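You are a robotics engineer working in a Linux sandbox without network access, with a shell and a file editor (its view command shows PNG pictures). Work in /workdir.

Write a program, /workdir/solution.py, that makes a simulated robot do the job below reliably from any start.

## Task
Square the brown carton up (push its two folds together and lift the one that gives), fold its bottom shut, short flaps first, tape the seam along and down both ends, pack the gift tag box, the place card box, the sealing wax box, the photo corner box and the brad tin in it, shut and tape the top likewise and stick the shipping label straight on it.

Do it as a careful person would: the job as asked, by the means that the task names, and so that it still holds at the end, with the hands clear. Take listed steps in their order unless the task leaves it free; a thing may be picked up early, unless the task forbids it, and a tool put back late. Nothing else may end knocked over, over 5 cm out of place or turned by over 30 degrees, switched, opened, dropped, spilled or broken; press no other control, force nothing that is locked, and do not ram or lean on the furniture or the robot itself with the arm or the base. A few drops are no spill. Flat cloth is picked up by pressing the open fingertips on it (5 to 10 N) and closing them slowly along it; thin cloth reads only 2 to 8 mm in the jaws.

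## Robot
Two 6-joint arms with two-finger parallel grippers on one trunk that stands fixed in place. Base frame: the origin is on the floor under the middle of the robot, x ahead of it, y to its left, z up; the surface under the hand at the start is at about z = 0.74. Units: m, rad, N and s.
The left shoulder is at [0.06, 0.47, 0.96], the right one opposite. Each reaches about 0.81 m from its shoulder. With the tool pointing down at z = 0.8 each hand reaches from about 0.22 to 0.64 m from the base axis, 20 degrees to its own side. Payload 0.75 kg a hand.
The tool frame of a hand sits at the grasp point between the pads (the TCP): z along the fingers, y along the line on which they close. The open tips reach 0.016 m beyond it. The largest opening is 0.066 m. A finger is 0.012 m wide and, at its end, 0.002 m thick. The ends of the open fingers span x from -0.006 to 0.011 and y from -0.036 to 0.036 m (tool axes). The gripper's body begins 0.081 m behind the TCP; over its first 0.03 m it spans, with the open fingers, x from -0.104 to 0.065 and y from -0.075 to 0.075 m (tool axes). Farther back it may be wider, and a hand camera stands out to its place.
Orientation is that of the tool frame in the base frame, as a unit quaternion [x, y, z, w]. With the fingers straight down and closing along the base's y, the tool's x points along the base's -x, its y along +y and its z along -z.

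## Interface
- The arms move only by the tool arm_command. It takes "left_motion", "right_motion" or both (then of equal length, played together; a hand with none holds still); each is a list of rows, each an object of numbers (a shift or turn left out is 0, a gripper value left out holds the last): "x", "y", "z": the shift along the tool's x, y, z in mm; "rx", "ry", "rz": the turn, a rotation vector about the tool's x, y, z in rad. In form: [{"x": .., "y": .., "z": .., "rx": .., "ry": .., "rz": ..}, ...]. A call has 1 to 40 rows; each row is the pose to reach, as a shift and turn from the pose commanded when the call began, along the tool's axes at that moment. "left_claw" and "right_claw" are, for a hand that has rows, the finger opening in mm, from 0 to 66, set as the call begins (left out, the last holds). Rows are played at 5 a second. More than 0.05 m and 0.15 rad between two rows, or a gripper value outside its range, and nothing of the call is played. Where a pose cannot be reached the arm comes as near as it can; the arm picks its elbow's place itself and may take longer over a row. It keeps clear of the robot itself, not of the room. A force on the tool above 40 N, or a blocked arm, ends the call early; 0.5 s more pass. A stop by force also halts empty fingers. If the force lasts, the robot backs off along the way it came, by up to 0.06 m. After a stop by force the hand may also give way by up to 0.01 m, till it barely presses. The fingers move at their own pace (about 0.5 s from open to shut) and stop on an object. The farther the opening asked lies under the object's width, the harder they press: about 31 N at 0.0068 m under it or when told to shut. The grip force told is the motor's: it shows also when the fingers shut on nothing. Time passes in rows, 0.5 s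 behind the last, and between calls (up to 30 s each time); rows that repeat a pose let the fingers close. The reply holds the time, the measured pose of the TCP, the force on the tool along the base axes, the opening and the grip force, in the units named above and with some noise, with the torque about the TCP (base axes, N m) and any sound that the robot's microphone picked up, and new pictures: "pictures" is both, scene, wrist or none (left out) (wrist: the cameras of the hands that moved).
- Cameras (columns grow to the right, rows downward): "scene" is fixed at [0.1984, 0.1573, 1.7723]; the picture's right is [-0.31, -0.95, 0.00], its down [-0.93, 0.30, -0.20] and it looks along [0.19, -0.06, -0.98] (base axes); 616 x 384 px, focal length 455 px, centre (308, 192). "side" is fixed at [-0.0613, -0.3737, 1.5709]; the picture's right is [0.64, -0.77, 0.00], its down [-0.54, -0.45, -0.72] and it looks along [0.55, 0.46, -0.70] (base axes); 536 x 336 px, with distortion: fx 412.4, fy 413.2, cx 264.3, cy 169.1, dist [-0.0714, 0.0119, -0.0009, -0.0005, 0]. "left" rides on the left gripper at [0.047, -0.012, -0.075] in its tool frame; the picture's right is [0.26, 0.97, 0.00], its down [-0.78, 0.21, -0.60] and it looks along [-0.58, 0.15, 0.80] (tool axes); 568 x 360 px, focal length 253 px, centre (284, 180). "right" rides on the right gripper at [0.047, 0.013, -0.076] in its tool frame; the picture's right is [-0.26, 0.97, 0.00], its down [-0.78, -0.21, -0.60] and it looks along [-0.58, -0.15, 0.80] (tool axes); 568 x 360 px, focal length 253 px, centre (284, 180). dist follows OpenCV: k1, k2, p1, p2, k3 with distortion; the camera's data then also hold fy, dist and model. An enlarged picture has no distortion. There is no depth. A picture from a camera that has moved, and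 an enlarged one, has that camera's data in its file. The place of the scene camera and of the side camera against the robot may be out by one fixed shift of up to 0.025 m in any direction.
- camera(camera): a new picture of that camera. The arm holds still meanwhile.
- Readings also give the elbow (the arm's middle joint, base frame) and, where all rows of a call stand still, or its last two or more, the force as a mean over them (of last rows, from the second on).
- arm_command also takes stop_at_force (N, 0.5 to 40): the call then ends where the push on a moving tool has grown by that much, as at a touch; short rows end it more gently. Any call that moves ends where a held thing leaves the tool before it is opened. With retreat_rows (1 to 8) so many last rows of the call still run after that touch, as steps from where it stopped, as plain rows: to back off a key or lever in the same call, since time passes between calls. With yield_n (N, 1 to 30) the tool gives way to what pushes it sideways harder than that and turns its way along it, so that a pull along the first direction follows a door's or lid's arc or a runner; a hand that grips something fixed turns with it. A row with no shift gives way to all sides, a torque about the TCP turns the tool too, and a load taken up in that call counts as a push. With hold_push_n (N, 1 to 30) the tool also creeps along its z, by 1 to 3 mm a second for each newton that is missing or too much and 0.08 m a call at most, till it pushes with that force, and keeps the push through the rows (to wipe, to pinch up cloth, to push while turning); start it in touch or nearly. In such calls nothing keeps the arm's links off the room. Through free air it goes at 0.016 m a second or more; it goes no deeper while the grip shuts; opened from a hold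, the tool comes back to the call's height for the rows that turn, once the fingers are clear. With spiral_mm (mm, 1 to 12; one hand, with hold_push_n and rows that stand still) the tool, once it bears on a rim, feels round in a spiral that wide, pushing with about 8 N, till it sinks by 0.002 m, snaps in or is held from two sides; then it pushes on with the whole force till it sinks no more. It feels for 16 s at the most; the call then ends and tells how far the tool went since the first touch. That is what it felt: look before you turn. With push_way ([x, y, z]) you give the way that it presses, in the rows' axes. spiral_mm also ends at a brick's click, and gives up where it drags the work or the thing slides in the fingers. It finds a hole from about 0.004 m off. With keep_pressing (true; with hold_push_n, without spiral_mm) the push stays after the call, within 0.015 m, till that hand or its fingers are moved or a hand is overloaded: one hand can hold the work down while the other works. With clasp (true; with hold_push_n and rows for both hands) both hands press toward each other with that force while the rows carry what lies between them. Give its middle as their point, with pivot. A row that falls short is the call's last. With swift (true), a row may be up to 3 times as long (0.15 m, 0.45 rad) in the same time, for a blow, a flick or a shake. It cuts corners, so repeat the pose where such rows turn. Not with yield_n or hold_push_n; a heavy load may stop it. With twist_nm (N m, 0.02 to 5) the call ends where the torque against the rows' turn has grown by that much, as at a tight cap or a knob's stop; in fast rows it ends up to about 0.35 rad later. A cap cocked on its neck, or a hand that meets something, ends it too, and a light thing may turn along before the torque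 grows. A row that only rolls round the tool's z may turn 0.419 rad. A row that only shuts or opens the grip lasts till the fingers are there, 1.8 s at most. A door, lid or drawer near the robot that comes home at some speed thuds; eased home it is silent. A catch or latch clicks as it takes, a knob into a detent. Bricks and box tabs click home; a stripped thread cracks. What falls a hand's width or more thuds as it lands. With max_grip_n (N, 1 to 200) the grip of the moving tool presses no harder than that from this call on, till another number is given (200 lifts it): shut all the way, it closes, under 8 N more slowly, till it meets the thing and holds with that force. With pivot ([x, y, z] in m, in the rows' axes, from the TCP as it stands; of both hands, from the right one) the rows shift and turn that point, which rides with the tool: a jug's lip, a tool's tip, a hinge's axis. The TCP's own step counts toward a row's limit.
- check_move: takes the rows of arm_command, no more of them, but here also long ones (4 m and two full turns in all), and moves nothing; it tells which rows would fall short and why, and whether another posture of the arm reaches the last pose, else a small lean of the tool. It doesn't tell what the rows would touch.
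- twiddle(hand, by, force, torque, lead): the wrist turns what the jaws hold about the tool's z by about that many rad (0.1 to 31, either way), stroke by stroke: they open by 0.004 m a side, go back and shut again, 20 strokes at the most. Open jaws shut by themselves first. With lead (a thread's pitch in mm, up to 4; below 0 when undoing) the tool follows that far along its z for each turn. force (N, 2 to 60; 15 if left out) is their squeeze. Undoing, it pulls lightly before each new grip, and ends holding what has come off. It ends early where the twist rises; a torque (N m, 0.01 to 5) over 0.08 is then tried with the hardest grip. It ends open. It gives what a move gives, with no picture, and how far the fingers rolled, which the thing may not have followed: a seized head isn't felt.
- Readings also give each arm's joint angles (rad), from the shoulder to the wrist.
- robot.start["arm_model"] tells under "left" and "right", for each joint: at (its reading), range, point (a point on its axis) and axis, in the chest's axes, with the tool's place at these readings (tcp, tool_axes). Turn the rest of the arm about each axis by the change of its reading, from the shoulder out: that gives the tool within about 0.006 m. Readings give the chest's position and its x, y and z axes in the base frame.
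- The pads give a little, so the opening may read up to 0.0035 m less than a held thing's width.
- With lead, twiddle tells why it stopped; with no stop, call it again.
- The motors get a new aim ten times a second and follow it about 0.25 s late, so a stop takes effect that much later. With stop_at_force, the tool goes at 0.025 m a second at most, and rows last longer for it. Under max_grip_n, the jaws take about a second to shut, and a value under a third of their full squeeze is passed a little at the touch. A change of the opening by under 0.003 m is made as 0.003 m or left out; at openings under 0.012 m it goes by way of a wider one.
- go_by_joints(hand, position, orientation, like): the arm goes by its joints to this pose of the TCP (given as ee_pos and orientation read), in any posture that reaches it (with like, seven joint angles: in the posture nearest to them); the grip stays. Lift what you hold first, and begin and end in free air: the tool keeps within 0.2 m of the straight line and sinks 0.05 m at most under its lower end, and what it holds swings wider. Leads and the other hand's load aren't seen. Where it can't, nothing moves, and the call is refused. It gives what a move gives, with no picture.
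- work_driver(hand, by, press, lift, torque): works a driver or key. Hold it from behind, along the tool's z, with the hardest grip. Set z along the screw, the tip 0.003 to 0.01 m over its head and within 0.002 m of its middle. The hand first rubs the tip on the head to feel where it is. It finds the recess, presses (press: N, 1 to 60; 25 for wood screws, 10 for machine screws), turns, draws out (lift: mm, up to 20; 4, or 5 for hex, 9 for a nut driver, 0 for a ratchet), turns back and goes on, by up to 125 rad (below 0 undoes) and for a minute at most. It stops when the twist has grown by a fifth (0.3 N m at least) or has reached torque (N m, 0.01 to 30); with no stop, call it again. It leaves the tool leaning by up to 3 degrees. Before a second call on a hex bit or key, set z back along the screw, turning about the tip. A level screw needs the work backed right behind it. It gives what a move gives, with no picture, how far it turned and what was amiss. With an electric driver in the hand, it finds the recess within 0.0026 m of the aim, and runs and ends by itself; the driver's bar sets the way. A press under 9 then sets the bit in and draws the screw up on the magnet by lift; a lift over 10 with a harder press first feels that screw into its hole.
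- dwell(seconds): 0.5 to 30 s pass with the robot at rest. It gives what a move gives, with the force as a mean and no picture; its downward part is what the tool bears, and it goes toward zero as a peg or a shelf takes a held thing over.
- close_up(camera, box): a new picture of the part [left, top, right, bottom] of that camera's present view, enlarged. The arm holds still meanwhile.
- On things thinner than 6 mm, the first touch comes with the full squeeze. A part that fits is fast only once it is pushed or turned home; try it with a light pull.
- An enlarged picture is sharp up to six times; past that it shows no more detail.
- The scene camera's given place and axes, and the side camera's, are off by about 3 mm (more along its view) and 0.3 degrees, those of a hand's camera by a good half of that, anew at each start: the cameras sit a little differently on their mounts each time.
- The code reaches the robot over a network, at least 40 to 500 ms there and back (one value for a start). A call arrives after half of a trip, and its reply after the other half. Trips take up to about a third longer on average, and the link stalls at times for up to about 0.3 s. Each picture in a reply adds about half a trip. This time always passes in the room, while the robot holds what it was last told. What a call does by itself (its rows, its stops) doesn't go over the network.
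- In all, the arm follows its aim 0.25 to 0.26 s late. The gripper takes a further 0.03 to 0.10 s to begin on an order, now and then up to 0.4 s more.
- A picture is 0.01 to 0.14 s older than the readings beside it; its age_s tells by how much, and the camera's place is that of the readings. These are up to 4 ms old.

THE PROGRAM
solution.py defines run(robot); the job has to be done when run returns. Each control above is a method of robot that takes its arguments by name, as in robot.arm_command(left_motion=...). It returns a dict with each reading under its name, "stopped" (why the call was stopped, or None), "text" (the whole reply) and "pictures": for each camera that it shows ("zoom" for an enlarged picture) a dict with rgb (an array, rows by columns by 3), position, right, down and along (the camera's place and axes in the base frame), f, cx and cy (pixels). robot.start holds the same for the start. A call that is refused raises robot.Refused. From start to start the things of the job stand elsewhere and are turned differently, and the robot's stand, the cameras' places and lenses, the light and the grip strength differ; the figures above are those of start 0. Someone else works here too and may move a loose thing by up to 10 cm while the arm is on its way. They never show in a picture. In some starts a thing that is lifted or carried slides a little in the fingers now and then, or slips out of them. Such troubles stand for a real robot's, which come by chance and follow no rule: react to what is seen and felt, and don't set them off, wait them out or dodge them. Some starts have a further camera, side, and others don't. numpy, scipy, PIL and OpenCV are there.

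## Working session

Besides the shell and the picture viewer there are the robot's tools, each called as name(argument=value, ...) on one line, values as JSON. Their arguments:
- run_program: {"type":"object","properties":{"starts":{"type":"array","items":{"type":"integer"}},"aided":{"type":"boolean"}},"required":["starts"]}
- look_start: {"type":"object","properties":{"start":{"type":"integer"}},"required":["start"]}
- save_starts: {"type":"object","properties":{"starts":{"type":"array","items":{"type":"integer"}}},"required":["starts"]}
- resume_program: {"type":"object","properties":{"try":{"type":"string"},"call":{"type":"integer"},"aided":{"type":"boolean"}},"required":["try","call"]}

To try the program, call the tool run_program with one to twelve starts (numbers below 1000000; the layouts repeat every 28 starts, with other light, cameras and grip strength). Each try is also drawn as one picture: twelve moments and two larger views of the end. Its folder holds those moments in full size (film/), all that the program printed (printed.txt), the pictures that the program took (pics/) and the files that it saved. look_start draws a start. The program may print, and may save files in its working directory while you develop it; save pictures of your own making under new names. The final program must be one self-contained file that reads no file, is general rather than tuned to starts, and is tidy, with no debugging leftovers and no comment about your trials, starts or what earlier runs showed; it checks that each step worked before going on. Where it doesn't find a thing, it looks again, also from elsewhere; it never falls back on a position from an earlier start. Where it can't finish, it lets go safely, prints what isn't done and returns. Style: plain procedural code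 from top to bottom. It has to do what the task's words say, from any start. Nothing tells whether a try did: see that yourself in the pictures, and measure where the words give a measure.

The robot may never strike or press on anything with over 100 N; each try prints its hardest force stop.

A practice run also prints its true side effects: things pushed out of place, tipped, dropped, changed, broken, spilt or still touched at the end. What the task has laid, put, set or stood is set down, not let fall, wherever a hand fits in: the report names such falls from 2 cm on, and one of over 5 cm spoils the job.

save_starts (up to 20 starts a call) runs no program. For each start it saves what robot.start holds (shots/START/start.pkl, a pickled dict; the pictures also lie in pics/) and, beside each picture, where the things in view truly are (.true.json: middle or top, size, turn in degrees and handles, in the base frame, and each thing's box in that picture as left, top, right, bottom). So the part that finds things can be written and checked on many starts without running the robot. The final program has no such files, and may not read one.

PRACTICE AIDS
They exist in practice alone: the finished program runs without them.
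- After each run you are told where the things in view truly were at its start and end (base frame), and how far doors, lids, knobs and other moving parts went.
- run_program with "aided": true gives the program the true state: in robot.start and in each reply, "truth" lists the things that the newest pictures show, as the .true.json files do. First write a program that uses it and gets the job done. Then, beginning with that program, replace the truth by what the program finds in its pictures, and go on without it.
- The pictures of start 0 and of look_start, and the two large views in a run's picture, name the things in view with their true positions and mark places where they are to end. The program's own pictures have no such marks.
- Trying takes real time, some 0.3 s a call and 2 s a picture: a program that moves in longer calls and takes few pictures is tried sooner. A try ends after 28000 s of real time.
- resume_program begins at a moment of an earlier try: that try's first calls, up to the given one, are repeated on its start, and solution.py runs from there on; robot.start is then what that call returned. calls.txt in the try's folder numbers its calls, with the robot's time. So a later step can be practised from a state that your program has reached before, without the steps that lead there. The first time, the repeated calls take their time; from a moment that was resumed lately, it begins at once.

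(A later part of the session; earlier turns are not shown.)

```bash
cd /workdir && ls && wc -l src/*.py && cat src/p7_taping.py
```

```text
__pycache__
dev
lg
lq
mc
mk
pics
runs
sh
shots
sm
solution.py
src
src_bak_128
src_bak_162
src_bak_167
src_bak_173
start0
tmp
   195 src/p1_core.py
   374 src/p2_motion.py
   280 src/p3_camera.py
   374 src/p4_seeing.py
   367 src/p5_carton.py
    88 src/p6_flaps.py
   539 src/p7_taping.py
   324 src/p8_packing.py
    63 src/p9_run.py
  2604 total


# ------------------------------------------------------------------ the tape gun

# The gun's frame sits in its roller: x runs up the handle, y toward the roll and z along the roller.
GUN = dict(runs=0, tries=0)     # how it rests or sits in the hand, where it belongs, and how often the strip in hand has been run
GUN_GRIP = inverse(tip(np.array([0.18, 0.033, 0.026]), frame(Z, -X)))
GUN_ROLL = np.array([0.106, 0.06, 0])
GUN_BODY = np.vstack([disc(0, 0, 0.0125, (-0.029, 0.029)), disc(*GUN_ROLL[:2], 0.053, (-0.029, 0.022)),
                      corners((0.2, 0.25, 0.297), (0.022, 0.044), (-0.012, 0.012))])
# For each way that it may come to rest: how far it is rolled and pitched, and the roll that tips it into the next better one.
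GUN_RESTS = {'flat': (0, 0, 0), 'on its back': (90, 7, -50), 'face down': (180, 0, -75),
             **{f'on its roll at {pitch} degrees': (-90, pitch, 50) for pitch in range(-21, 52, 12)}}
GUN_WEIGHT, GUN_CENTRE, SHOULDER_TORQUE = 4.2, np.array([0.133, 0.045, 0]), 14.6
# With the forearm level and the gun over its place, the wrist swings from the posture that picks it up to the one that tapes.
CARRY = np.array([[yaw, lift, 1.72 - lift, 1.57, bend, -1.57] for yaw, lift, bend in ((0.25, 0.15, 1.5), (0.42, -0.05, 0.45), (0.72, -0.08, -0.45))])
# The roller's way, as (along the seam, over the top, lean of the handle).
TO_WALL = [(-0.18, 0.04, -15), (-0.15, -0.01, -60), (-0.143, -0.037, -60), (-0.135, -0.035, -60)]
UP_WALL = [(-0.126, -0.034, -60), (-0.126, -0.015, -63), (-0.126, 0.035, -63)]
TO_TOP = [(-0.108, 0.035, 5), (-0.101, 0.0125, 5)]
ALONG_TOP = [(-0.055, 0.0125, 5), (0.04, 0.0125, 5)]
TEAR_OFF = [(0.03, 0.055, 0), (-0.065, 0.06, 0)]


def rolling(spot, stations, grip):
    """The tool poses that put the gun's roller at these stations."""
    a, n = heading(spot[2]), heading(spot[2] - 90)
    return [pose(on_top(spot, along - 0.003, 0, up), frame(n, Z * np.cos(lean * DEG) + a * np.sin(lean * DEG))) @ inverse(grip)
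            for along, up, lean in stations]


def resting_gun(spot, rest='flat'):
    """The gun's frame when the middle of its roll is over this spot."""
    roll, pitch, _ = GUN_RESTS[rest]
    R = rot(X, roll * DEG) @ rot(Z, pitch * DEG) @ np.diag([-1, 1, -1])
    return placed(spot, TABLE - (GUN_BODY @ R[2]).min()) @ pose(-(R @ GUN_ROLL) * [1, 1, 0], R)


def holding(spot, along=0.09):
    """The left hand's open fingers keep both long flaps down, ahead of the strip, turned so that the wrist is never straight."""
    point = on_top(spot, along, 0, 0.002)
    askew = wrap(spot[2] + 180 - bearing(point - SHOULDER['left']), 360)
    return tip(point, tool(spot[2] + 180 + np.clip(7 - askew, 0, 10), 52))


def gun_spare(path, skip, grip=GUN_GRIP):
    """How much the right arm has to spare on this joint path with the gun in its hand: in joints, strength and room."""
    poses = [forward('right', q) for q in path]
    strain = 0
    for q, T in zip(path, poses):
        lever = apply(T @ grip, GUN_CENTRE) - SHOULDER['right']
        strain = max(strain, abs(torques('right', q)[0][1]) + GUN_WEIGHT * lever @ heading(q[0] / DEG))
    body, skip = np.vstack([apply(T @ grip, GUN_BODY) for T in poses]), skip + ('table',)
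    return [min(slack(q - ARM['right']['offset']) for q in path) - 0.04, np.abs(path[:, 4]).min() - 0.15, 0.1 * (SHOULDER_TORQUE - strain),
            8 * room('right', poses, 0.022, skip), 8 * clearance(body, skip)]


def taping_path(spot):
    way = rolling(spot, TO_WALL + UP_WALL + TO_TOP + ALONG_TOP + TEAR_OFF, gripped([4, 0, 5, 3]))
    found = [postures('right', T) for T in way]
    if not all(found):
        raise Failed('the seam is out of reach')
    return np.array([min(both, key=lambda q: q[4]) for both in found])


def taping_spare(spot):
    """What there is to spare in all the steps that are done with the carton at this spot."""
    try:
        path = taping_path(spot)
    except Failed:
        return [-1]
    skip = ('carton',)
    grasping = apply(resting_gun(SPOT['tape gun']) @ inverse(GUN_GRIP), hand_points('right', 0.05))
    return (gun_spare(path, ('carton', 'tape gun')) + [2 * (spot[0] - STATE['mat'][0] + 0.195), 0.3 - 0.02 * abs(spot[2] - 133)]
            + [4 * clearance(disc(*spot[:2], 0.137, (0.745,)), ('table', 'carton')) - 0.02]
            + [5 * distance(grasping, spot, LENGTH / 2, BREADTH / 2, 1) - 0.03]
            + [max(spare(hand, way[:2] + way[-3:], 0.066, skip) for way in crease_ways(spot, hand)[::2]) for hand in SIDE]
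            + [max(spare(hand, way, 0, skip) for way in long_flap_ways(spot, hand, (95,))[:2]) for hand in SIDE]
            + [max(spare(hand, way[1:], 0, skip) for way in swinging_ways(hand, spot, spot - 95 * Z, spot[2], LENGTH / 2)[1:3])
               for hand in SIDE]
            + [spare('left', [T], 0.066, skip) + 0.05 for T in (holding(spot), holding(spot, 0), drag_way([spot])[1])])


def plan_taping():
    """Choose where the carton is shut and taped."""
    starts = [(x, y, turn) for x in (0.36, 0.39, 0.42) for y in (-0.07, -0.03, 0.01, 0.05) for turn in (128, 138)]
    PLACE['taping'] = best_plan(taping_spare, starts, [0.02, 0.02, 6])


def raising(spot, askew, pull, sideways, turn):
    """The gun is stood up on its front end, which is drawn along the table only while the gun is fairly flat."""
    lying, grasp, foot = resting_gun(spot), inverse(GUN_GRIP)[:3, 3], 0.029 * Z

    def axes(t):
        return rot(Z, (askew + turn * t * t) * DEG) @ rot(heading(spot[2] + 90 - sideways), 78 * t * DEG) @ lying[:3, :3]

    first, last = (apply(lying, grasp) - pull * t * heading(spot[2]) + axes(t) @ (foot - grasp) for t in (0, 1))
    way = []
    for t in np.linspace(0, 1, 16):
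        p = first + (last - first) * min(1, 1.8 * t) - axes(t) @ foot
        way.append(pose(np.r_[p[:2], TABLE - 0.001 - (GUN_BODY @ axes(t)[2]).min()], axes(t)))
    return [shifted(way[0], 0.08 * Z)] + way + [shifted(way[-1], 0.07 * Z)]


def carry_stops(q):
    """The stops on the way to taping, for a wrist that is bent to the side that it is at these joint angles."""
    return CARRY * np.where([0, 0, 0, 1, 0, 1], np.sign(q[3]), 1)


def plan_raising(spot, grip):
    """The right arm's joint path from over the lying gun to where the gun hangs from the hand, and what it has to spare there."""
    behind = bearing(np.r_[spot[:2], 0] - SHOULDER['right']) - spot[2] - 180

    def path_of(x, step=1.0):
        way = [T @ inverse(grip) for T in raising(spot, *x)]
        side = np.sign(wrap(x[0] - x[2] + x[3] - behind, 360))
        start = nearest('right', way[0], np.array([0.4, 0.4, 1.8, 0, 1, -1.8 * side]))
        return [start] + [trace({'right': nearest('right', a, start)}, {'right': [b]}, step, 1)['right'] for a, b in zip(way, way[1:])]

    def margins(x):
        try:
            path = np.vstack(path_of(x))
        except Failed:
            return [-1]
        path = np.vstack([path, np.linspace(path[-1], carry_stops(path[-1])[0], 6)])
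        return gun_spare(path, ('tape gun',), grip) + [0.2 - 0.006 * abs(x[0]), 0.4 - 2 * x[1]]

    turns = sorted(wrap(behind + np.array([65, 85, 105, -65, -85, -105]), 360), key=abs)[:3]
    starts = [(askew * np.sign(turn), pull, -20 * np.sign(turn), turn - 20 * np.sign(turn))
              for askew in (0, 12) for pull in (-0.02, 0.02, 0.06) for turn in turns]
    best = best_plan(margins, starts, [5, 0.02, 12, 12])
    margin = min(margins(best))
    return path_of(best, 0.015) if margin > -1 else None, margin


def bear(weight):
    """The right arm takes over so much of the gun's weight."""
    grip = gripped(GUN['seat'])
    ARM['right']['load'] = (apply(grip, GUN_CENTRE) * (weight == GUN_WEIGHT), weight * Z)
    ARM['right']['held'] = apply(grip, GUN_BODY) if weight else np.zeros((0, 3))


def gripped(x):
    """The gun's frame in the hand's, if it has pitched and twisted by x[:2] degrees and slid by x[2:] mm."""
    return pose([x[2] / 1000, 0, x[3] / 1000], rot(Z, x[1] * DEG) @ rot(Y, -x[0] * DEG)) @ GUN_GRIP


def gun_parts(picture, T):
    """The blue handle and hub, the orange roll and the shiny side plate, which may show any colour; nearer ones last."""
    eye = apply(inverse(T), picture['pose'][:3, 3])
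    handle = np.vstack([corners((0.172, 0.29), (0.022, 0.044), (-0.0145, 0.0145)), corners((0.167, 0.294), (0.026, 0.04), (-0.01, 0.01))])
    parts = [(2, disc(0.106, 0.06, 0.053, (-0.024, 0.024))), (1, disc(0.106, 0.06, 0.035, (0.024 * np.sign(eye[2]),)))]
    parts.insert(2 * int(eye[0] > 0.16), (1, handle))
    if eye[2] > 0.027:
        parts.append((3, np.vstack([disc(0, 0, 0.015, (0.027,)), disc(0.106, 0.06, 0.03, (0.027,)), corners((0.19,), (0.02, 0.046), (0.027,))])))
    return [(number, apply(T, points)) for number, points in parts]


def fit_grip(pictures, T, guess):
    clues = [[clue(picture, names) for names in ('blue', 'orange wood')] for picture in pictures]
    for picture, fields in zip(pictures, clues):
        image = paint(picture, gun_parts(picture, T @ gripped(guess)))
        for number, weight in enumerate((1, 0.4)):
            fields[number] = fields[number] * weight / (np.count_nonzero(image == number + 1) + 2000)

    def score(x):
        seen = sum(agreement(picture, gun_parts(picture, T @ gripped(x)), fields)[0] for picture, fields in zip(pictures, clues))
        return seen - 0.002 * np.sum(np.minimum(((x - [guess[0], 0, guess[2], guess[3]]) / [15, 1.5, 10, 4]) ** 2, [25, 400, 25, 25]))

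    slid = max((guess + [pitch, 0, along, out] for pitch in (-12, 0, 12) for along in (0, 30, 60, 90) for out in (0, 16, 32)), key=score)
    x = max((climb(score, start, [4, 1, 4, 2], 2) for start in (guess, guess + [10, 0, 0, 0], slid)), key=score)
    return minimize(lambda y: -score(y), x, method='Nelder-Mead', options=dict(initial_simplex=x + 2 * np.eye(5, 4), maxfev=150)).x


def see_grip():
    """See how the gun sits in the hand. Tells whether that is still as before."""
    T, before = actual('right'), GUN['seat']
    if not 0.012 < width('right') < 0.032:
        bear(0)
        raise Failed('the tape gun has left the hand')
    GUN['seat'] = fit_grip([take('right'), look_at(apply(T @ gripped(before), GUN_BODY), 0.06)], T, before) * [1, 0, 1, 1]
    bear(GUN_WEIGHT)
    return np.abs(GUN['seat'] - before).max() < 8


def check_grip():
    see_grip()
    if (np.abs(GUN['seat']) > [14, 1, 28, 16]).any():
        raise Failed('the tape gun has slid in the hand')


def fit_gun(pictures, rest, guess, reach):
    """How well the gun matches these pictures if it rests in this way, and its spot."""
    clues = [unhidden(picture) * [clue(picture, 'blue'), clue(picture, 'orange') + share(picture, 'wood card')] for picture in pictures]

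    def model(picture, spot):
        T = resting_gun(spot, rest)
        return gun_parts(picture, T) + [(2, apply(T, disc(0, 0, 0.0125, (-0.024, 0.024))))] * ('on its' in rest)

    def score(spot):
        return sum(agreement(picture, model(picture, spot), fields)[0] for picture, fields in zip(pictures, clues))

    spot = scan(pictures[0], lambda x: model(pictures[0], x), clues[0], np.array(guess, float), reach, np.arange(-180, 180, 10))
    spot = climb(score, spot, [0.008, 0.008, 5])
    return score(spot), spot, rest


def search_gun():
    """Find the gun after a fall, however it has come to rest."""
    def best(pictures, guess, reach):
        return max((fit_gun(pictures, rest, guess, reach) for rest in GUN_RESTS), key=lambda fit: fit[0])

    park()
    see_carton()
    middle = np.r_[STATE['mat'] - [0, 0.2], 0]
    for step in None, (-0.1, -0.25), (0.1, -0.15), (-0.1, 0.05), (0.1, 0.1):
        wide = look_down(middle[:2] + step) if step else look_at(around(middle, 0.35), 0)
        spot = best([wide], middle, 0.45)[1]
        BLOCKS['tape gun'] = [part_of(spot, -0.03, 0, 0.17, 0.07, 0.9)]
        park()
        pictures = [look_at(around(spot, 0.18), 0)]
        score, spot, rest = best(pictures, spot, 0.06)
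        if score > 800:
            break
    else:
        raise Failed('the tape gun is not to be seen')
    _, spot, GUN['rest'] = best(pictures + [look_down(spot)], spot, 0.06)
    park()
    remember('tape gun', spot)
    if GUN['rest'] != 'flat':
        BLOCKS['tape gun'] = [bounding(spot, part) for part in np.split(apply(resting_gun(spot, GUN['rest']), GUN_BODY), (32, 64))]


def look_for_gun():
    """Tells whether the gun lies flat where it belongs. If someone has moved it from there, it belongs where it lies now."""
    spot, match = glance('tape gun', SPOT['tape gun'], 0.13, 40)
    if match > 0.65:
        GUN['rest'] = 'flat'
        remember('tape gun', spot)
    else:
        search_gun()
    spot = SPOT['tape gun']
    if 'place' not in GUN or GUN['rest'] == 'flat' and apart(spot, GUN.get('left at', spot)) > 0.02:
        GUN['place'] = spot
    shift, turn = gap(*[resting_gun(x, rest) @ pose(GUN_CENTRE) for x, rest in ((spot, GUN['rest']), (GUN['place'], 'flat'))])
    GUN.pop('left at', None)
    if shift < 0.028 and turn < 20 * DEG:
        GUN['left at'] = spot
    return 'left at' in GUN


def pick_gun():
    for _ in range(5):
        (over, down, *up, away), _ = plan_raising(SPOT['tape gun'], GUN_GRIP)
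        travel('right', over)
        jaws(right=0.05)
        if still_in_view('tape gun', 'right'):
            GUN.pop('left at', None)
            play({'right': down})
            settle('right')
            jaws(right=0)
            if 0.018 < width('right') < 0.027:
                break
            jaws(right=0.05)
            play({'right': np.vstack([down[::-1], over])})
        park('right')
        look_for_gun()
    else:
        raise Failed('the tape gun could not be picked up')
    GUN['seat'] = np.array([0., 0, 4, 2])
    del BLOCKS['tape gun']
    bear(3)
    play({'right': np.vstack(up)})
    bear(GUN_WEIGHT)
    play({'right': away})
    check_grip()
    for q in carry_stops(away[-1]):
        hop('right', q)
    check_grip()


def put_gun_back():
    """Lay the gun down where it belongs, however it now sits in the hand."""
    if ARM['right']['q'][3] < 0 < ARM['right']['q'][4]:
        for q in carry_stops(ARM['right']['q']):
            hop('right', q)
    if ARM['right']['q'][4] < 0:
        travel('right', CARRY[2])
        hop('right', CARRY[1])
        hop('right', CARRY[0])
    see_grip()
    for _ in range(3):
        (over, down, *up, away), _ = plan_raising(GUN['place'], gripped(GUN['seat']))
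        hop('right', away[-1])
        if see_grip():
            break
        rise('right', by=0.06)
    play({'right': away[::-1]})
    bear(3)
    play({'right': np.vstack([down[-1], *up])[::-1]})
    bear(0)
    jaws(right=0.05)
    play({'right': np.vstack([down[::-1], over])})
    remember('tape gun', GUN['place'])
    park('right')


def handle_of(spot, rest):
    """Where the fingertips take the handle of the resting gun from above."""
    p = apply(resting_gun(spot, rest), [0.22, 0.033, 0])
    return np.r_[p[:2], max(p[2] - 0.011, TABLE + 0.006)]


def handling_ways(moves):
    """Ways to take the resting gun by its handle, make these moves with it and leave it."""
    ways = []
    for tilt in 0, 25, -25:
        for flip in 0, 180:
            grasp = tip(handle_of(SPOT['tape gun'], GUN['rest']), tool(SPOT['tape gun'][2] + flip, tilt))
            hand = apply(grasp, hand_points('right', 0.05))
            if min(distance(hand, *box) for box in BLOCKS['tape gun'][:-1]) > 0.003:
                way = [shifted(T @ grasp, max(0, TABLE + 0.003 - apply(T, hand)[:, 2].min()) * Z) for T in moves]
                out = way[-1] @ pose(-0.05 * Z)
                ways.append([shifted(way[0], 0.09 * Z)] + way + [out, shifted(out, 0.1 * Z)])
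    return ways


def about(point, axis, angle):
    return pose(point, rot(axis, angle * DEG)) @ pose(-point)


def astray(spot):
    """How far a spot is from the gun's place."""
    return apart(np.r_[spot[:2], wrap(spot[2] - GUN['place'][2], 360)], np.r_[GUN['place'][:2], 0])


def gun_move(x, tipping):
    """Draw the gun along the table by x[:2] and turn it by x[2]; then, if asked, roll it over by its handle until it tips.

    Gives the hand's way, what there is to spare for the hand and for the gun, and the spot at which the gun ends up."""
    spot, rest, skip = SPOT['tape gun'], GUN['rest'], ('table', 'tape gun')
    handle, roll = handle_of(spot, rest), GUN_RESTS[rest][2] * tipping
    edge = np.r_[handle[:2], TABLE] - 0.02 * np.sign(roll) * heading(spot[2] + 90)
    moves = [shifted(about(handle, Z, t * x[2]), t * np.r_[x[:2], 0]) for t in np.linspace(0, 1, 5)]
    moves += [moves[-1] @ about(edge, heading(spot[2]), angle) for angle in [*np.linspace(0, roll, 5)[1:], 90 * np.sign(roll)]]
    way, guns = choose('right', handling_ways(moves[:-1]), 0.05, skip), [T @ resting_gun(spot, rest) for T in moves]
    free = [clearance(apply(T, GUN_BODY), skip) for T in guns]
    margins = [spare('right', way, 0.05, skip), 8 * (min(free[1:]) - min(0, free[0])),
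               8 * (apply(guns[-1], GUN_CENTRE)[0] - STATE['mat'][0] + 0.215)]
    return way, margins, np.r_[apply(guns[-1], GUN_ROLL)[:2], bearing(-guns[-1][:3, 0])]


def plan_gun_move(tipping):
    """The move that takes the gun the nearest to its place without meeting anything."""
    def worth(x):
        _, margins, end = gun_move(x, tipping)
        return np.minimum(margins, 0.05) - 0.2 * astray(end)

    spot = SPOT['tape gun']
    home = np.r_[(handle_of(GUN['place'], 'flat') - handle_of(spot, GUN['rest']))[:2], wrap(GUN['place'][2] - spot[2], 360)]
    starts = [home, *corners((-0.08, 0, 0.08), (-0.08, 0, 0.08), (-50, 0, 50)), *(home * [a, a, b] for a in (0.5, 1) for b in (0, 0.5))]
    return gun_move(best_plan(worth, starts, [0.03, 0.03, 20]), tipping)


def handle_gun(way):
    approach('right', way, 0.05)
    go(0.008, right=way[1])
    jaws(right=0)
    if not 0.012 < width('right') < 0.036:
        raise Failed('the hand has missed the handle of the tape gun')
    go(0.01, 0.06, right=way[2:-2])
    jaws(right=0.05)
    go(0.015, right=way[-2:])
    park('right')


def drag_gun():
    """Press shut fingertips on the gun's roll and draw it toward its place, to where the handle can be taken."""
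    spot, skip = SPOT['tape gun'], ('table', 'tape gun')
    body, home = apply(resting_gun(spot, GUN['rest']), GUN_BODY), np.r_[(GUN['place'] - spot)[:2], 0]

    def worth(move):
        free = min(clearance(body + t * move, skip) for t in (0.4, 0.7, 1)) - min(0, clearance(body, skip))
        handling = max((spare('right', way, 0.05, skip) for way in handling_ways([pose(move)])), default=0)
        return min(0.1, 8 * free) + 0.3 * min(0.1, handling) - np.linalg.norm(home - move)

    move = max((length * heading(bearing(home) + turn) for length in (0.13, 0.09, 0.05) for turn in range(-90, 91, 30)), key=worth)
    start = np.r_[spot[:2], body[32:64, 2].max() - 0.002] - 0.015 * unit(move)
    hand = min(SIDE, key=lambda hand: np.linalg.norm(start - SHOULDER[hand]) + 0.03 * SIDE[hand])
    points = [start + 0.08 * Z, start, start + move]
    way = choose(hand, [[touch(p, tool(bearing(start - SHOULDER[hand]) + turn, tilt)) for p in points]
                        for tilt in (20, 35, 50, 62) for turn in (0, -30, 30)], 0, skip)
    approach(hand, way, 0)
    press(hand, way[1], 9)
    go(0.008, **{hand: way[2]})
    rise(hand, by=0.08)
    remember('tape gun', spot + move)
    park(hand)


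def tidy_gun():
    """See that the gun lies flat where it belongs. The more tries that takes, the less room is asked for."""
    while not look_for_gun():
        if GUN['tries'] == 12:
            raise Failed('the tape gun could not be put back')
        least, flat = -0.03 * GUN['tries'], GUN['rest'] == 'flat'
        GUN['tries'] += 1
        see_carton()
        way, margins, end = plan_gun_move(not flat)
        stuck = min(margins) < least or flat and astray(end) > 0.03
        if stuck and flat and plan_raising(SPOT['tape gun'], GUN_GRIP)[1] > least:
            pick_gun()
            put_gun_back()
        elif stuck and SPOT['tape gun'][1] < SPOT['carton'][1] and apart(SPOT['carton'], PLACE['middle']) > 0.07:
            swing_to(PLACE['middle'])
        else:
            if stuck and not flat:
                way, margins, end = plan_gun_move(False)
            if margins[0] < least / 2 - 0.03:
                drag_gun()
            else:
                handle_gun(way)
                remember('tape gun', end)
    GUN['tries'] = 0


# ------------------------------------------------------------------ taping

def press(hand, T, force):
    """Come down on the carton at this pose and stay there, pressing."""
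    go(0.015, **{hand: shifted(T, 0.018 * Z)})
    push(hand, -Z)
    go(0.01, **{hand: T})
    push(hand, -force * Z)
    go(hold=2, **{hand: T})


def roll(stations, step, force=(0, 0, 0)):
    """Take the gun's roller through these stations, pressing with this force."""
    grip = gripped(GUN['seat'])
    push('right', force, grip[:3, 3])
    go(step, right=rolling(SPOT['carton'], stations, grip))


def run_tape():
    """One strip, up the right-hand end wall and along most of the seam, while the left hand holds the carton.

    It first holds it in the middle, so that the roller can't tip it, and later makes way for the roller."""
    approach('left', [shifted(holding(SPOT['carton']), up * Z) for up in (0.1, 0)], 0.066)
    if not still_there():
        raise Failed('the carton has been moved')
    spot, a = SPOT['carton'], heading(SPOT['carton'][2])
    go(left=shifted(holding(spot, 0.005), 0.09 * Z))
    press('left', holding(spot, 0.005), 12)
    expect_carton(STATE['stance'], spot, [90] * 4)
    travel('right', taping_path(spot)[0])
    roll(TO_WALL[:2], 0.03)
    check_grip()
    GUN['runs'] += 1
    roll(TO_WALL[2:], 0.008)
    settle('right')
    for force in (3, 4, 5):
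        roll(UP_WALL[:1], 0.004, force * a)
    for _ in range(3):
        beyond = (fingertip('right') - apply(aim('right'), FINGERTIP)) @ a
        if beyond < 0.004:
            break
        SPOT['carton'][:2] += min(beyond - 0.002, 0.007) * a[:2]
        roll(UP_WALL[:1], 0.004, 5 * a)
    roll(UP_WALL[1:], 0.005, 4.5 * a)
    roll(TO_TOP[:1], 0.01)
    see_grip()
    roll(TO_TOP[1:], 0.005)
    roll(ALONG_TOP[:1], 0.008, -6 * Z)
    rise('left', by=0.018)
    press('left', holding(spot), 12)
    roll(ALONG_TOP[1:], 0.008, -6 * Z)
    roll(TEAR_OFF, 0.01)
    see_grip()
    travel('right', CARRY[2])
    rise('left', by=0.06)
    park('left')


def contrast(picture, places):
    """How much redder, bluer and lighter the carton is near its middle than beside it: for both sides, at each (along, up)."""
    def tones(acrosses):
        points = np.array([[on_top(SPOT['carton'], along, across, up) for across in acrosses] for along, up in places])
        return np.median([sample(picture, image, points, np.nan) for image in colours(picture)], axis=2)

    return np.array([tones(side * np.linspace(0.004, 0.016, 4)) - tones(side * np.linspace(0.04, 0.056, 5)) for side in (1, -1)])


def strip_holds():
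    """Look at the strip: on the seam with the scene camera, on the end wall with the right hand's.

    Tape is less blue than the card, unless it shines; the gap between open flaps is dark."""
    spot = see_carton()
    seam = contrast(look_at(around(spot, 0.13, 0.91), 0), [(along, 0) for along in np.arange(-0.105, 0.02, 0.01)])
    views = [[tip(on_top(spot, 0.0003 * turn - 0.16, -0.0007 * turn, 0.03), tool(spot[2] - turn, tilt))]
             for turn in (0, 25, 50) for tilt in (25, 10)]
    approach('right', choose('right', views, 0.066), 0.066)
    wall = contrast(take('right'), [(-LENGTH / 2, up) for up in np.arange(-0.032, -0.007, 0.004)])
    park('right')
    on_seam = (np.linalg.norm(seam, axis=1) > 0.045) & (seam[:, 2] > -0.33)
    return on_seam.all(0).mean() > 0.65 and (wall[:, 1] < -0.13).any(0).mean() > 0.8


def line_up():
    """See that the carton stands where it is taped, and nowhere that the right arm is too weak for."""
    for _ in range(3):
        if apart(see_carton(), PLACE['taping']) > 0.03:
            swing_to(PLACE['taping'])
        if gun_spare(taping_path(SPOT['carton']), ())[2] > 0:
            return
        PLACE['taping'] = PLACE['taping'] - [0.003, 0, 4]
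        swing_to(PLACE['taping'])


def lay_strip():
    while not (GUN['runs'] and strip_holds()):
        if GUN['runs'] == 3:
            STATE['doubts'].append('a strip of tape does not seem to hold')
            break
        tidy_gun()
        line_up()
        pick_gun()
        run_tape()
        put_gun_back()
    GUN['runs'] = 0
    for _ in range(3):
        if not attempt(tidy_gun):
            break
        let_go()


def turn_round():
    turn_to(PLACE['taping'] - [0, 0, 180])
    expect_carton(STATE['stance'], SPOT['carton'][:3] + [0, 0, 180])
```

```bash
cd /workdir && cat src/p4_seeing.py && cat tmp/drop.py
```

```text
# ------------------------------------------------------------------ seeing

SPOT = {}       # for each thing, where it was last seen: x, y and turn in degrees
PALETTE = dict(grey=(0.04, -0.08), card=(0.26, -0.4), wood=(0.53, -0.63), orange=(0.45, -1.0), mat=(-0.35, -0.27),
               green=(-0.17, -0.36), pink=(0.21, -0.03), red=(0.85, -0.2), blue=(-0.22, 0.24))
# For each thing to pack: length, width, height and the colours of its box.
ITEMS = {'place card box': (0.095, 0.055, 0.03, 'pink red'), 'gift tag box': (0.09, 0.052, 0.028, 'green mat'),
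         'sealing wax box': (0.1, 0.04, 0.024, 'red'), 'photo corner box': (0.06, 0.045, 0.026, 'blue'),
         'brad tin': (0.046, 0.046, 0.022, 'card wood orange')}
# The ways that such a thing may come to rest, and how each one rests now. One that stands has its label toward its -y.
ITEM_RESTS = {'label up': np.eye(3), 'label down': rot(X, np.pi), 'on its side': rot(X, np.pi / 2),
              'on its end': rot(X, np.pi / 2) @ rot(Z, np.pi / 2)}
REST = dict.fromkeys(ITEMS, 'label up')
TRAY_FLOOR, LABEL_HEIGHT = 0.745, 0.815
LABEL_MATCH = 0.48      # more than for other things, as the empty feeder matches in part
LENGTH, BREADTH, HEIGHT, FLAP = 0.227, 0.153, 0.096, (0.076, 0.072)
# For each way the carton rests: the turn of its axes (length, breadth, toward the open end), its middle's height,
# and how far the flaps of the other end are shut.
STANCES = {'lying': (rot(X, -np.pi / 2), 0.8175, 0), 'inverted': (np.eye(3), 0.864, 0),
           'on its side': (rot(X, -np.pi / 2), 0.8175, 90), 'upright': (np.eye(3), 0.791, 90)}


def share(picture, names):
    """For each pixel, how far it has one of the named colours, from 0 to 1."""
    if 'shares' not in picture:
        red, blue, light = colours(picture)
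        far = np.array([(red - r) ** 2 + (blue - b) ** 2 for r, b in PALETTE.values()])
        weight = np.exp((far.min(0) - far) / 0.015)
        lit = np.clip((light - 3.2) / 0.4, 0, 1)
        shares = picture['shares'] = dict(zip(PALETTE, weight / weight.sum(0) * lit))
        bright = np.clip((light - 4.75) / 0.3, 0, 1)
        shares['white'] = shares['grey'] * bright
        shares['dark'] = 1 - lit + (shares['grey'] + shares['pink']) * (1 - bright)
        shares['pink'] = shares['pink'] * bright
        shares['paper'] = np.maximum(shares['white'], np.clip(2 - 20 * np.hypot(red - 0.14, blue + 0.21), 0, 1) * bright)
        shares['gold'] = np.clip(2 - 10 * np.hypot(red - 0.23, blue + 0.72), 0, 1) * lit
    return sum(picture['shares'][name] for name in names.split())


def clue(picture, names):
    """For each pixel: 1 where it has one of these colours, -1 where it hasn't, 0 where the robot may hide it."""
    return 2 * share(picture, names) - 1 + (0 if 'dark' in names else share(picture, 'dark'))


def paint(picture, parts):
    """An image of which part shows where. A part is (number, points of a convex body); later ones cover earlier ones."""
    image = np.zeros(picture['rgb'].shape[:2], np.uint8)
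    for number, points in parts:
        cv2.fillConvexPoly(image, cv2.convexHull(np.round(16 * project(picture, points)).astype(np.int32)), number, shift=4)
    return image


def agreement(picture, parts, clues):
    """How well the parts agree with the clues, one for each number: in sum, and as a mean from -1 to 1."""
    image = paint(picture, parts)
    u, v, w, h = cv2.boundingRect(image)
    image = image[v:v + h, u:u + w]
    total = sum(float(field[v:v + h, u:u + w][image == k + 1].sum()) for k, field in enumerate(clues))
    return total, total / max(np.count_nonzero(image), 1)


def climb(score, x, steps, rounds=5):
    """Search from x for the highest score, in ever finer steps."""
    x = np.array(x, float)
    best = score(x)
    for moves in (np.diag(steps)[np.flatnonzero(steps)] / 2 ** k for k in range(rounds)):
        for _ in range(15):
            start = x
            for move in list(moves) + [None]:
                for trial in [2 * x - start] if move is None else [x + move, x - move]:
                    value = score(trial)
                    if value > best:
                        best, x = value, trial
                        break
            if x is start:
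                break
    return x


def on_plane(picture, pixels, z):
    """The points at this height that show at these pixels."""
    C = picture['pose']
    d = ((np.asarray(pixels) - picture['centre']) / picture['f']) @ C[:3, :2].T + C[:3, 2]
    return C[:3, 3] + d * (z - C[2, 3]) / np.minimum(d[..., 2:], -0.01)


def scan(picture, model, clues, guess, reach, turns):
    """The place within reach of the guess, and the turn, at which a model agrees best with the clues."""
    found = []
    small = [cv2.resize(field.astype(np.float32), None, fx=0.5, fy=0.5, interpolation=cv2.INTER_AREA) for field in clues]
    z = np.mean(model(guess)[-1][1][:, 2])
    middle = on_plane(picture, np.array(picture['rgb'].shape[1::-1]) / 2, z)
    for turn in turns:
        image = paint(picture, model(np.r_[middle[:2], guess[2] + turn, guess[3:]]))[::2, ::2]
        u, v, w, h = cv2.boundingRect(image)
        anchor = np.clip((project(picture, middle) / 2 - [u, v]).astype(int), 0, [w - 1, h - 1])
        score = sum(cv2.filter2D(field, -1, (image[v:v + h, u:u + w] == k + 1).astype(np.float32), anchor=tuple(anchor.tolist()),
                                 borderType=cv2.BORDER_CONSTANT) for k, field in enumerate(small))
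        spots = on_plane(picture, 2 * np.stack(np.indices(score.shape)[::-1], -1), z)[..., :2]
        score[np.linalg.norm(spots - guess[:2], axis=2) > reach] = -1e9
        found.append((score.max(), np.r_[spots.reshape(-1, 2)[score.argmax()], guess[2] + turn, guess[3:]]))
    return max(found, key=lambda option: option[0])[1]


def disc(x, y, radius, heights):
    return np.array([[x + radius * np.cos(a), y + radius * np.sin(a), z] for a in np.arange(16) * np.pi / 8 for z in heights])


def shape_of(name):
    """A thing's parts in its own frame, and the colours that they show in."""
    if name == 'tape gun':
        return [(1, corners((-0.19, -0.062), (-0.037, -0.017), (0.757, 0.781))), (2, disc(0, 0, 0.053, (0.748, 0.797))),
                (1, disc(0, 0, 0.037, (0.798,)))], ['blue', 'orange wood card']
    if name == 'label':
        return [(1, corners((-0.025, 0.08), (-0.052, 0.052), (LABEL_HEIGHT,))),
                (2, corners((-0.057, 0.057), (-0.038, 0.038), (LABEL_HEIGHT,)))], ['dark', 'white']
    if name == 'stuck label':
        top = STANCES['upright'][1] + HEIGHT / 2 + 0.002
        return [(1, corners((-0.07, 0.07), (-0.051, 0.051), (top,))),
                (2, corners((-0.057, 0.057), (-0.038, 0.038), (top,)))], ['card wood orange', 'white']
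    length, breadth, height, paints = ITEMS[name]
    a, b, rest = length / 2, breadth / 2, REST[name]
    if length != breadth:
        body, label = corners((-a, a), (-b, b), (0, height)), corners((0.0065 - a, a - 0.0065), (0.0065 - b, b - 0.0065), (height,))
    elif rest == 'label up':
        return [(1, disc(0, 0, a + 0.003, (TRAY_FLOOR + height,))), (2, disc(0, 0, a - 0.0055, (TRAY_FLOOR + height,)))], [paints, 'paper']
    else:
        body, label, paints = disc(0, 0, a, (0, height)), disc(0, 0, a - 0.0055, (height,)), 'gold'
    body, label = ((points - height / 2 * Z) @ ITEM_RESTS[rest].T for points in (body, label))
    lift = (TRAY_FLOOR - body[:, 2].min()) * Z
    return [(1, body + lift), (2, label + lift)], [paints, 'paper'] if rest == 'label up' else [paints]


def unhidden(picture):
    """The pixels that the carton does not cover."""
    return paint(picture, carton_parts(STATE['stance'], SPOT['carton']) if picture['camera'] == 'scene' and 'carton' in SPOT else []) == 0


def mat_pixels(picture, margin):
    """The pixels that show the mat and so much round it, or what stands before it."""
    return paint(picture, [(1, corners(*[m + np.array([-1, 1]) * (s / 2 + margin) for m, s in zip(STATE['mat'], MAT_SIZE)], (TABLE,)))]) > 0


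def ground_of(picture, z=TABLE):
    """For each pixel, the point at this height that it shows."""
    return on_plane(picture, np.stack(np.indices(picture['rgb'].shape[:2])[::-1], -1), z)


def was_free_of(picture, names):
    """The pixels that show the tray, or a place that had none of these colours at the start."""
    first = CAMERA['scene']['whole']
    coloured = sample(first, ndimage.maximum_filter(ndimage.median_filter(share(first, names), 3), 7), ground_of(picture, 0.77)) > 0.5
    tray = paint(picture, [(1, apply(placed(SPOT['tray']), corners((-0.142, 0.142), (-0.097, 0.097), (0.751,))))])
    return (tray > 0) | ~coloured & ~(mat_pixels(picture, 0.012) & ('mat' in names))


def fit(name, pictures, guess, reach, swing):
    """Where a thing is in these pictures, within reach and swing of the guess, and how well it matches: as a mean and in sum."""
    parts, paints = shape_of(name)
    clues = [[clue(picture, names) * (unhidden(picture) if name in ITEMS else 1) for names in paints] for picture in pictures]
    if REST.get(name, 'label up') != 'label up':
        clues = [[field * was_free_of(picture, paints[0])] for picture, (field,) in zip(pictures, clues)]

    def model(picture, spot):
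        bodies = [(number, apply(placed(spot), points)) for number, points in parts]
        hidden = name in ITEMS and (bodies[1][1].mean(0) - bodies[0][1].mean(0)) @ (picture['pose'][:3, 3] - bodies[1][1].mean(0)) < -1e-6
        return bodies[:1] if hidden else bodies

    def match(spot):
        return np.mean([agreement(picture, model(picture, spot), fields) for picture, fields in zip(pictures, clues)], 0)

    if reach:
        guess = scan(pictures[0], lambda x: model(pictures[0], x), clues[0], np.array(guess, float), reach, np.arange(-swing, swing + 1, 8))
    spot = climb(lambda x: match(x)[0], guess, [0.004, 0.004, 4])
    return spot, *match(spot)[::-1]


def find(name, picture, guess, reach=0.0, swing=0):
    return fit(name, [picture], guess, reach, swing)[:2]


def around(spot, reach, top=0.8):
    return corners(spot[0] + np.array([-reach, reach]), spot[1] + np.array([-reach, reach]), (TABLE, top))


def part_of(spot, x, y, a, b, top, turn=0):
    """A box to keep clear of, given in the frame of a thing."""
    return (*apply(placed(spot), [x, y, 0])[:2], spot[2] + turn), a, b, top


def bounding(spot, points):
    """The box round these points that is lined up with a spot."""
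    points = apply(inverse(placed(spot)), points)
    low, high = points.min(0), points.max(0)
    return part_of(spot, *(low + high)[:2] / 2, *(high - low)[:2] / 2, high[2])


def remember(name, spot):
    SPOT[name] = np.array(spot, float)
    if name == 'tape gun':
        BLOCKS[name] = [part_of(spot, 0, 0, 0.052, 0.022, 0.802, turn) for turn in (0, 45, 90, 135)] + [
            part_of(spot, 0.075, -0.043, 0.045, 0.03, 0.798), part_of(spot, -0.126, -0.027, 0.066, 0.012, 0.784)]
    elif name == 'label':
        BLOCKS['feeder'] = [part_of(spot, 0.026, 0, 0.062, 0.062, LABEL_HEIGHT)]
    elif name == 'tray':
        BLOCKS[name] = [part_of(spot, 0, 0, 0.145, 0.1, 0.752)]
    else:
        BLOCKS[name] = [bounding(spot, apply(placed(spot), shape_of(name)[0][0][1]))]


def look_down(spot):
    """A picture of the table round a spot, from the camera of the hand on that side."""
    hand = 'left' if spot[1] > 0 else 'right'
    turn = bearing(np.r_[spot[:2], 0] - SHOULDER[hand])
    if len(ARM[hand]['held']):
        return CAMERA['scene']['whole']
    approach(hand, choose(hand, [[tip(np.r_[spot[:2], 0.97] - back * heading(turn), tool(turn, tilt))]
                                 for back, tilt in ((0.02, -10), (0.06, 0), (0.12, 15), (0.22, 35))], 0.066), 0.066)
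    return take(hand)


def glance(name, guess, reach, swing):
    """Where the scene camera shows a thing, seen first widely and then close up, and how well it matches there."""
    body = np.vstack([points for _, points in shape_of(name)[0]])
    spot = find(name, look_at(around(guess, reach + np.abs(body[:, :2]).max() / 2), 0), guess, reach, swing)[0]
    return find(name, look_at(apply(placed(spot), body), 0.04), spot, 0.03, 8)


def look_for(name, guess=None, reach=0.13, swing=40):
    """Find a thing with the scene camera, if need be with the hands away, and then with a hand's camera."""
    guess, enough = SPOT[name] if guess is None else guess, LABEL_MATCH if name == 'label' else 0.3
    for wider in (0, 0.1):
        spot, match = glance(name, guess, reach + wider, swing)
        if match > enough:
            return remember(name, spot)
        park(*[hand for hand in SIDE if not len(ARM[hand]['held'])])
    for step in (0, 0), (0, 0.08), (0, -0.08), (0.08, 0), (-0.08, 0):
        spot = find(name, look_down(np.add(guess[:2], step)), guess, reach + 0.05, swing)[0]
        spot, match = find(name, look_down(spot), spot, 0.03, 16)
        if match > enough:
            return remember(name, spot)
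    raise Failed(f'the {name} is not to be seen')


def apart(a, b):
    """How far two spots are from each other, a degree counting as 2 mm."""
    return np.linalg.norm(np.subtract(a[:2], b[:2])) + 0.002 * abs(a[2] - b[2])


def still_in_view(name, hand):
    """From over a thing, see whether it has stayed where it was: with the hand's camera or, in doubt, the scene camera."""
    before = SPOT[name]
    for look in (lambda: take(hand), lambda: look_at(around(before, 0.1), 0)):
        spot, match = find(name, look(), before)
        along, across, _ = np.abs(apply(inverse(placed(before)), np.r_[spot[:2], 0]))
        if match > 0 and along < 0.012 and across < 0.005 and abs(spot[2] - before[2]) < 8:
            return True
    return False


def find_leaflet():
    """Keep clear of the leaflet that stands on the far side of the mat: all that is white there."""
    mat = STATE['mat']
    picture = CAMERA['scene']['whole']
    spots = corners(mat[0] + np.arange(0.05, 0.3, 0.005), mat[1] + np.arange(-0.24, 0.24, 0.005), (TABLE,))
    white = spots[sample(picture, ndimage.minimum_filter(share(picture, 'white'), 3), spots) > 0.5]
    if len(white) < 50:
        return
    near, turn = max((np.percentile((white[:, :2] - mat) @ heading(t)[:2], 0.5), t) for t in range(-30, 31, 3))
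    BLOCKS['leaflet'] = [part_of((*mat, turn), near + 0.1 + 0.3 * rise, 0, 0.1, 0.22, TABLE + rise + 0.09) for rise in (0, 0.09, 0.18)]


def carton_parts(stance, x):
    """The carton's panels. x holds its spot, the angle between its walls and how far each flap of the open end is shut."""
    if stance == 'flat':
        return [(1, apply(placed(x), corners((-0.185, 0.185), (-0.123, 0.123), (TABLE, TABLE + 0.009))))]
    axes, middle, shut = STANCES[stance]
    side = BREADTH * heading(min(x[3], 91) if stance == 'lying' else x[3])
    ring = np.array([-LENGTH * X - side, LENGTH * X - side, LENGTH * X + side, -LENGTH * X + side]) / 2
    T = placed(x, middle - (stance == 'lying') * (BREADTH - side[1]) / 2) @ pose([0, 0, 0], axes)
    panels = []
    for k in range(4):
        edge = ring[[k, (k + 1) % 4]]
        inward = np.cross(Z, unit(edge[1] - edge[0]))
        hinge = edge + 0.004 * unit(edge[1] - edge[0]) * [[1], [-1]]
        panels.append(np.vstack([edge + HEIGHT / 2 * Z, edge - HEIGHT / 2 * Z]))
        for end, angle in ((1, x[4 + k] * DEG), (-1, shut * DEG)):
            out = FLAP[k % 2] * (end * Z * np.cos(angle) + inward * np.sin(angle))
            panels.append(np.vstack([hinge, hinge + out]) + end * HEIGHT / 2 * Z)
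    return [(1, apply(T, panel)) for panel in panels]


def card_clue(picture):
    """Where a picture shows the carton. Before the mat, all that is brown is taken for it."""
    mat = mat_pixels(picture, -0.01)
    others = paint(picture, [(1, apply(placed(spot), corners((-a - 0.004, a + 0.004), (-b - 0.004, b + 0.004), (TABLE, top))))
                             for name in ('tray', 'tape gun') for spot, a, b, top in BLOCKS.get(name, [])])
    first = CAMERA['scene']['whole']
    behind = sample(first, share(first, 'card'), ground_of(picture))
    brown = np.where(mat, share(picture, 'card wood orange'), share(picture, 'card') * (1 - behind) - 0.4 * share(picture, 'wood'))
    return brown * (others == 0) - share(picture, 'mat green blue') - 0.5 * share(picture, 'white')


def fit_carton(pictures, stance, guess, reach, swing):
    """The carton's spot, wall angle and flap angles in these pictures, and how well it matches there: as a mean and in sum."""
    clues = [[card_clue(picture)] for picture in pictures]
    area = sum(np.count_nonzero(paint(picture, carton_parts(stance, guess))) for picture in pictures)
    spread = np.array([10] + [20] * 4)

    def score(x):
        if abs(x[2] - guess[2]) > swing + 15:
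            return -np.inf
        parts = carton_parts(stance, x)
        seen = sum(agreement(picture, parts, fields)[0] for picture, fields in zip(pictures, clues))
        return seen / area - 0.002 * np.sum(((x - guess)[3:] / spread) ** 2)

    x = guess
    if reach:
        x = scan(pictures[0], lambda y: carton_parts(stance, y), clues[0], guess, reach, np.arange(-swing, swing + 1, 6))
    x = climb(score, x, [0.008, 0.008, 4] + [0] * 5, 2)
    x = climb(score, x, [0.004, 0.004, 2] + [8 * (stance != 'flat')] * 5, 4)
    total, match = agreement(pictures[0], carton_parts(stance, x), clues[0])
    return x, match, total


def at(spot, along, across, z):
    """A point given along the carton (to the left), across it (away from the robot) and by its height."""
    return np.r_[spot[:2], z] + along * heading(spot[2]) + across * heading(spot[2] - 90)


def expect_carton(stance, spot, flaps=None, wall=90):
    """Note how the carton rests. Its flaps count from the right-hand wall's end on: long, short, long, short."""
    SPOT['carton'] = np.r_[spot[:3], wall, SPOT['carton'][4:] if flaps is None else flaps]
    STATE['stance'] = stance
    BLOCKS['carton'] = [bounding(spot, np.vstack([points for _, points in carton_parts(stance, SPOT['carton'])]))]


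def see_carton(reach=0.12, swing=18, walls=(), untouched=False):
    """Find the carton near where it is expected. Gives its spot, its walls' angle and its flaps' angles.

    If it is untouched since the last look, it is taken to have moved only where it matches better elsewhere."""
    stance, guess = STATE['stance'], SPOT['carton']
    for wider in (0, 0.1):
        picture = look_at(around(guess, 0.14 + reach / 2 + wider, BLOCKS['carton'][0][3]), 0)
        seen, match, _ = max((fit_carton([picture], stance, np.r_[guess[:3], wall, guess[4:]], reach + wider, swing + 300 * wider)
                              for wall in walls or guess[3:4]), key=lambda fit: fit[2])
        if untouched and agreement(picture, carton_parts(stance, guess), [card_clue(picture)])[1] > match:
            seen = guess
        if np.linalg.norm((seen - guess)[:2]) > 0.04:
            picture = look_at(around(seen, 0.18, BLOCKS['carton'][0][3]), 0)
            seen, match, _ = fit_carton([picture], stance, np.r_[seen[:4], guess[4:]], 0, 0)
        if match > 0.2:
            expect_carton(stance, seen, wall=seen[3])
            return seen
        park(*[hand for hand in SIDE if not len(ARM[hand]['held'])])
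    raise Failed('the carton is not to be seen')


def look_round():
    """Find all the things of the job. The tray, whose colour is much like the table's, is found by the things that fill it."""
    x, y = STATE['mat']
    look_for('tape gun', (x, y - 0.28, 0), 0.2)
    look_for('label', (x - 0.05, y - 0.45, 0), 0.2, 56)
    picture = look_at(around((x - 0.03, y + 0.35), 0.2), 0)
    for name in ITEMS:
        remember(name, find(name, picture, (x - 0.03, y + 0.35, 0), 0.22, 40)[0])
    outlines = np.vstack([apply(placed(SPOT[name]), shape_of(name)[0][0][1]) for name in ITEMS])
    remember('tray', bounding((0, 0, np.median([SPOT[name][2] for name in ITEMS])), outlines)[0])
    find_leaflet()
    BLOCKS.pop('unknown', None)
    expect_carton('flat', (x - 0.04, y, 90), np.zeros(4))
    see_carton(0.2, 42)
def experiment():
    rng = np.random.default_rng(int(abs(joints('left')).sum() * 1e4) + SEED)
    def tries(step):
        for _ in range(6):
            if not attempt(step): return True
            for _ in range(3):
                if not attempt(let_go): break
    if not SPOT:
        for step, _ in STEPS[:5]:
            DEV['stage'] = step.__name__
            if not tries(step): return
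    else:
        DEV['stage'] = 'redo'; log('RESULT', tries(tidy_gun)); return
    out = []
    for k in range(7):
        if clock() > 1500: break
        DEV['stage'] = 'drop%d' % k
        def ready(): tidy_gun(); line_up(); pick_gun()
        if not tries(ready): out.append('unready'); break
        path = taping_path(SPOT['carton'])
        kind = rng.choice(list('ABBBCD'))
        if kind == 'A':
            hop('right', CARRY[1]); hop('right', CARRY[0]); a, b = CARRY[0], plan_raising(GUN['place'], gripped(GUN['seat']))[0][-1][-1]
            if b[3] < 0: a, b = CARRY[0], CARRY[1]
        elif kind == 'B':
            i = rng.integers(2)
            if i == 0: hop('right', CARRY[1])
            a, b = CARRY[i + 1], CARRY[i]
        elif kind == 'C': a, b = CARRY[2], path[0]
        else: a, b = CARRY[2], path[-1] - [0, 0.15, 0, 0, 0, 0]
        f = rng.uniform(0.1, 0.9); hop('right', a + f * (b - a))
        end = (a, b)[rng.integers(2)]; q = ARM['right']['q']; n = max(1, min(5, int(np.abs(end - q).max() / 0.11)))
        log('DROP', kind, round(f, 2), np.round(apply(actual('right') @ gripped(GUN['seat']), GUN_CENTRE) * 1000).astype(int))
        try: play({'right': [q + (end - q) * min(1, 0.11 * (j + 1) / np.abs(end - q).max()) for j in range(n)]}, right_claw=34)
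        except Failed as e: log('drop stop', e)
        attempt(lambda: jaws(right=0.04)); attempt(lambda: jaws(right=0)); attempt(see_grip)
        for _ in range(3):
            if not attempt(let_go): break
        STATE['next'] = 5; mark('drop%d' % k); t0 = clock()
        ok = tries(tidy_gun)
        t = DEV['truth'].get('blue tape gun', {})
        log('RESULT', k, kind, ok, int(clock() - t0)); out.append('%s%d' % (kind, clock() - t0) if ok else kind + 'STUCK')
        if not ok: break
    print('DROPS', out)
_l = log
def log(*a):
    if str(a[0]) == 'FAILED': a = ('Failed',) + a[1:]
    _l(*a)
```

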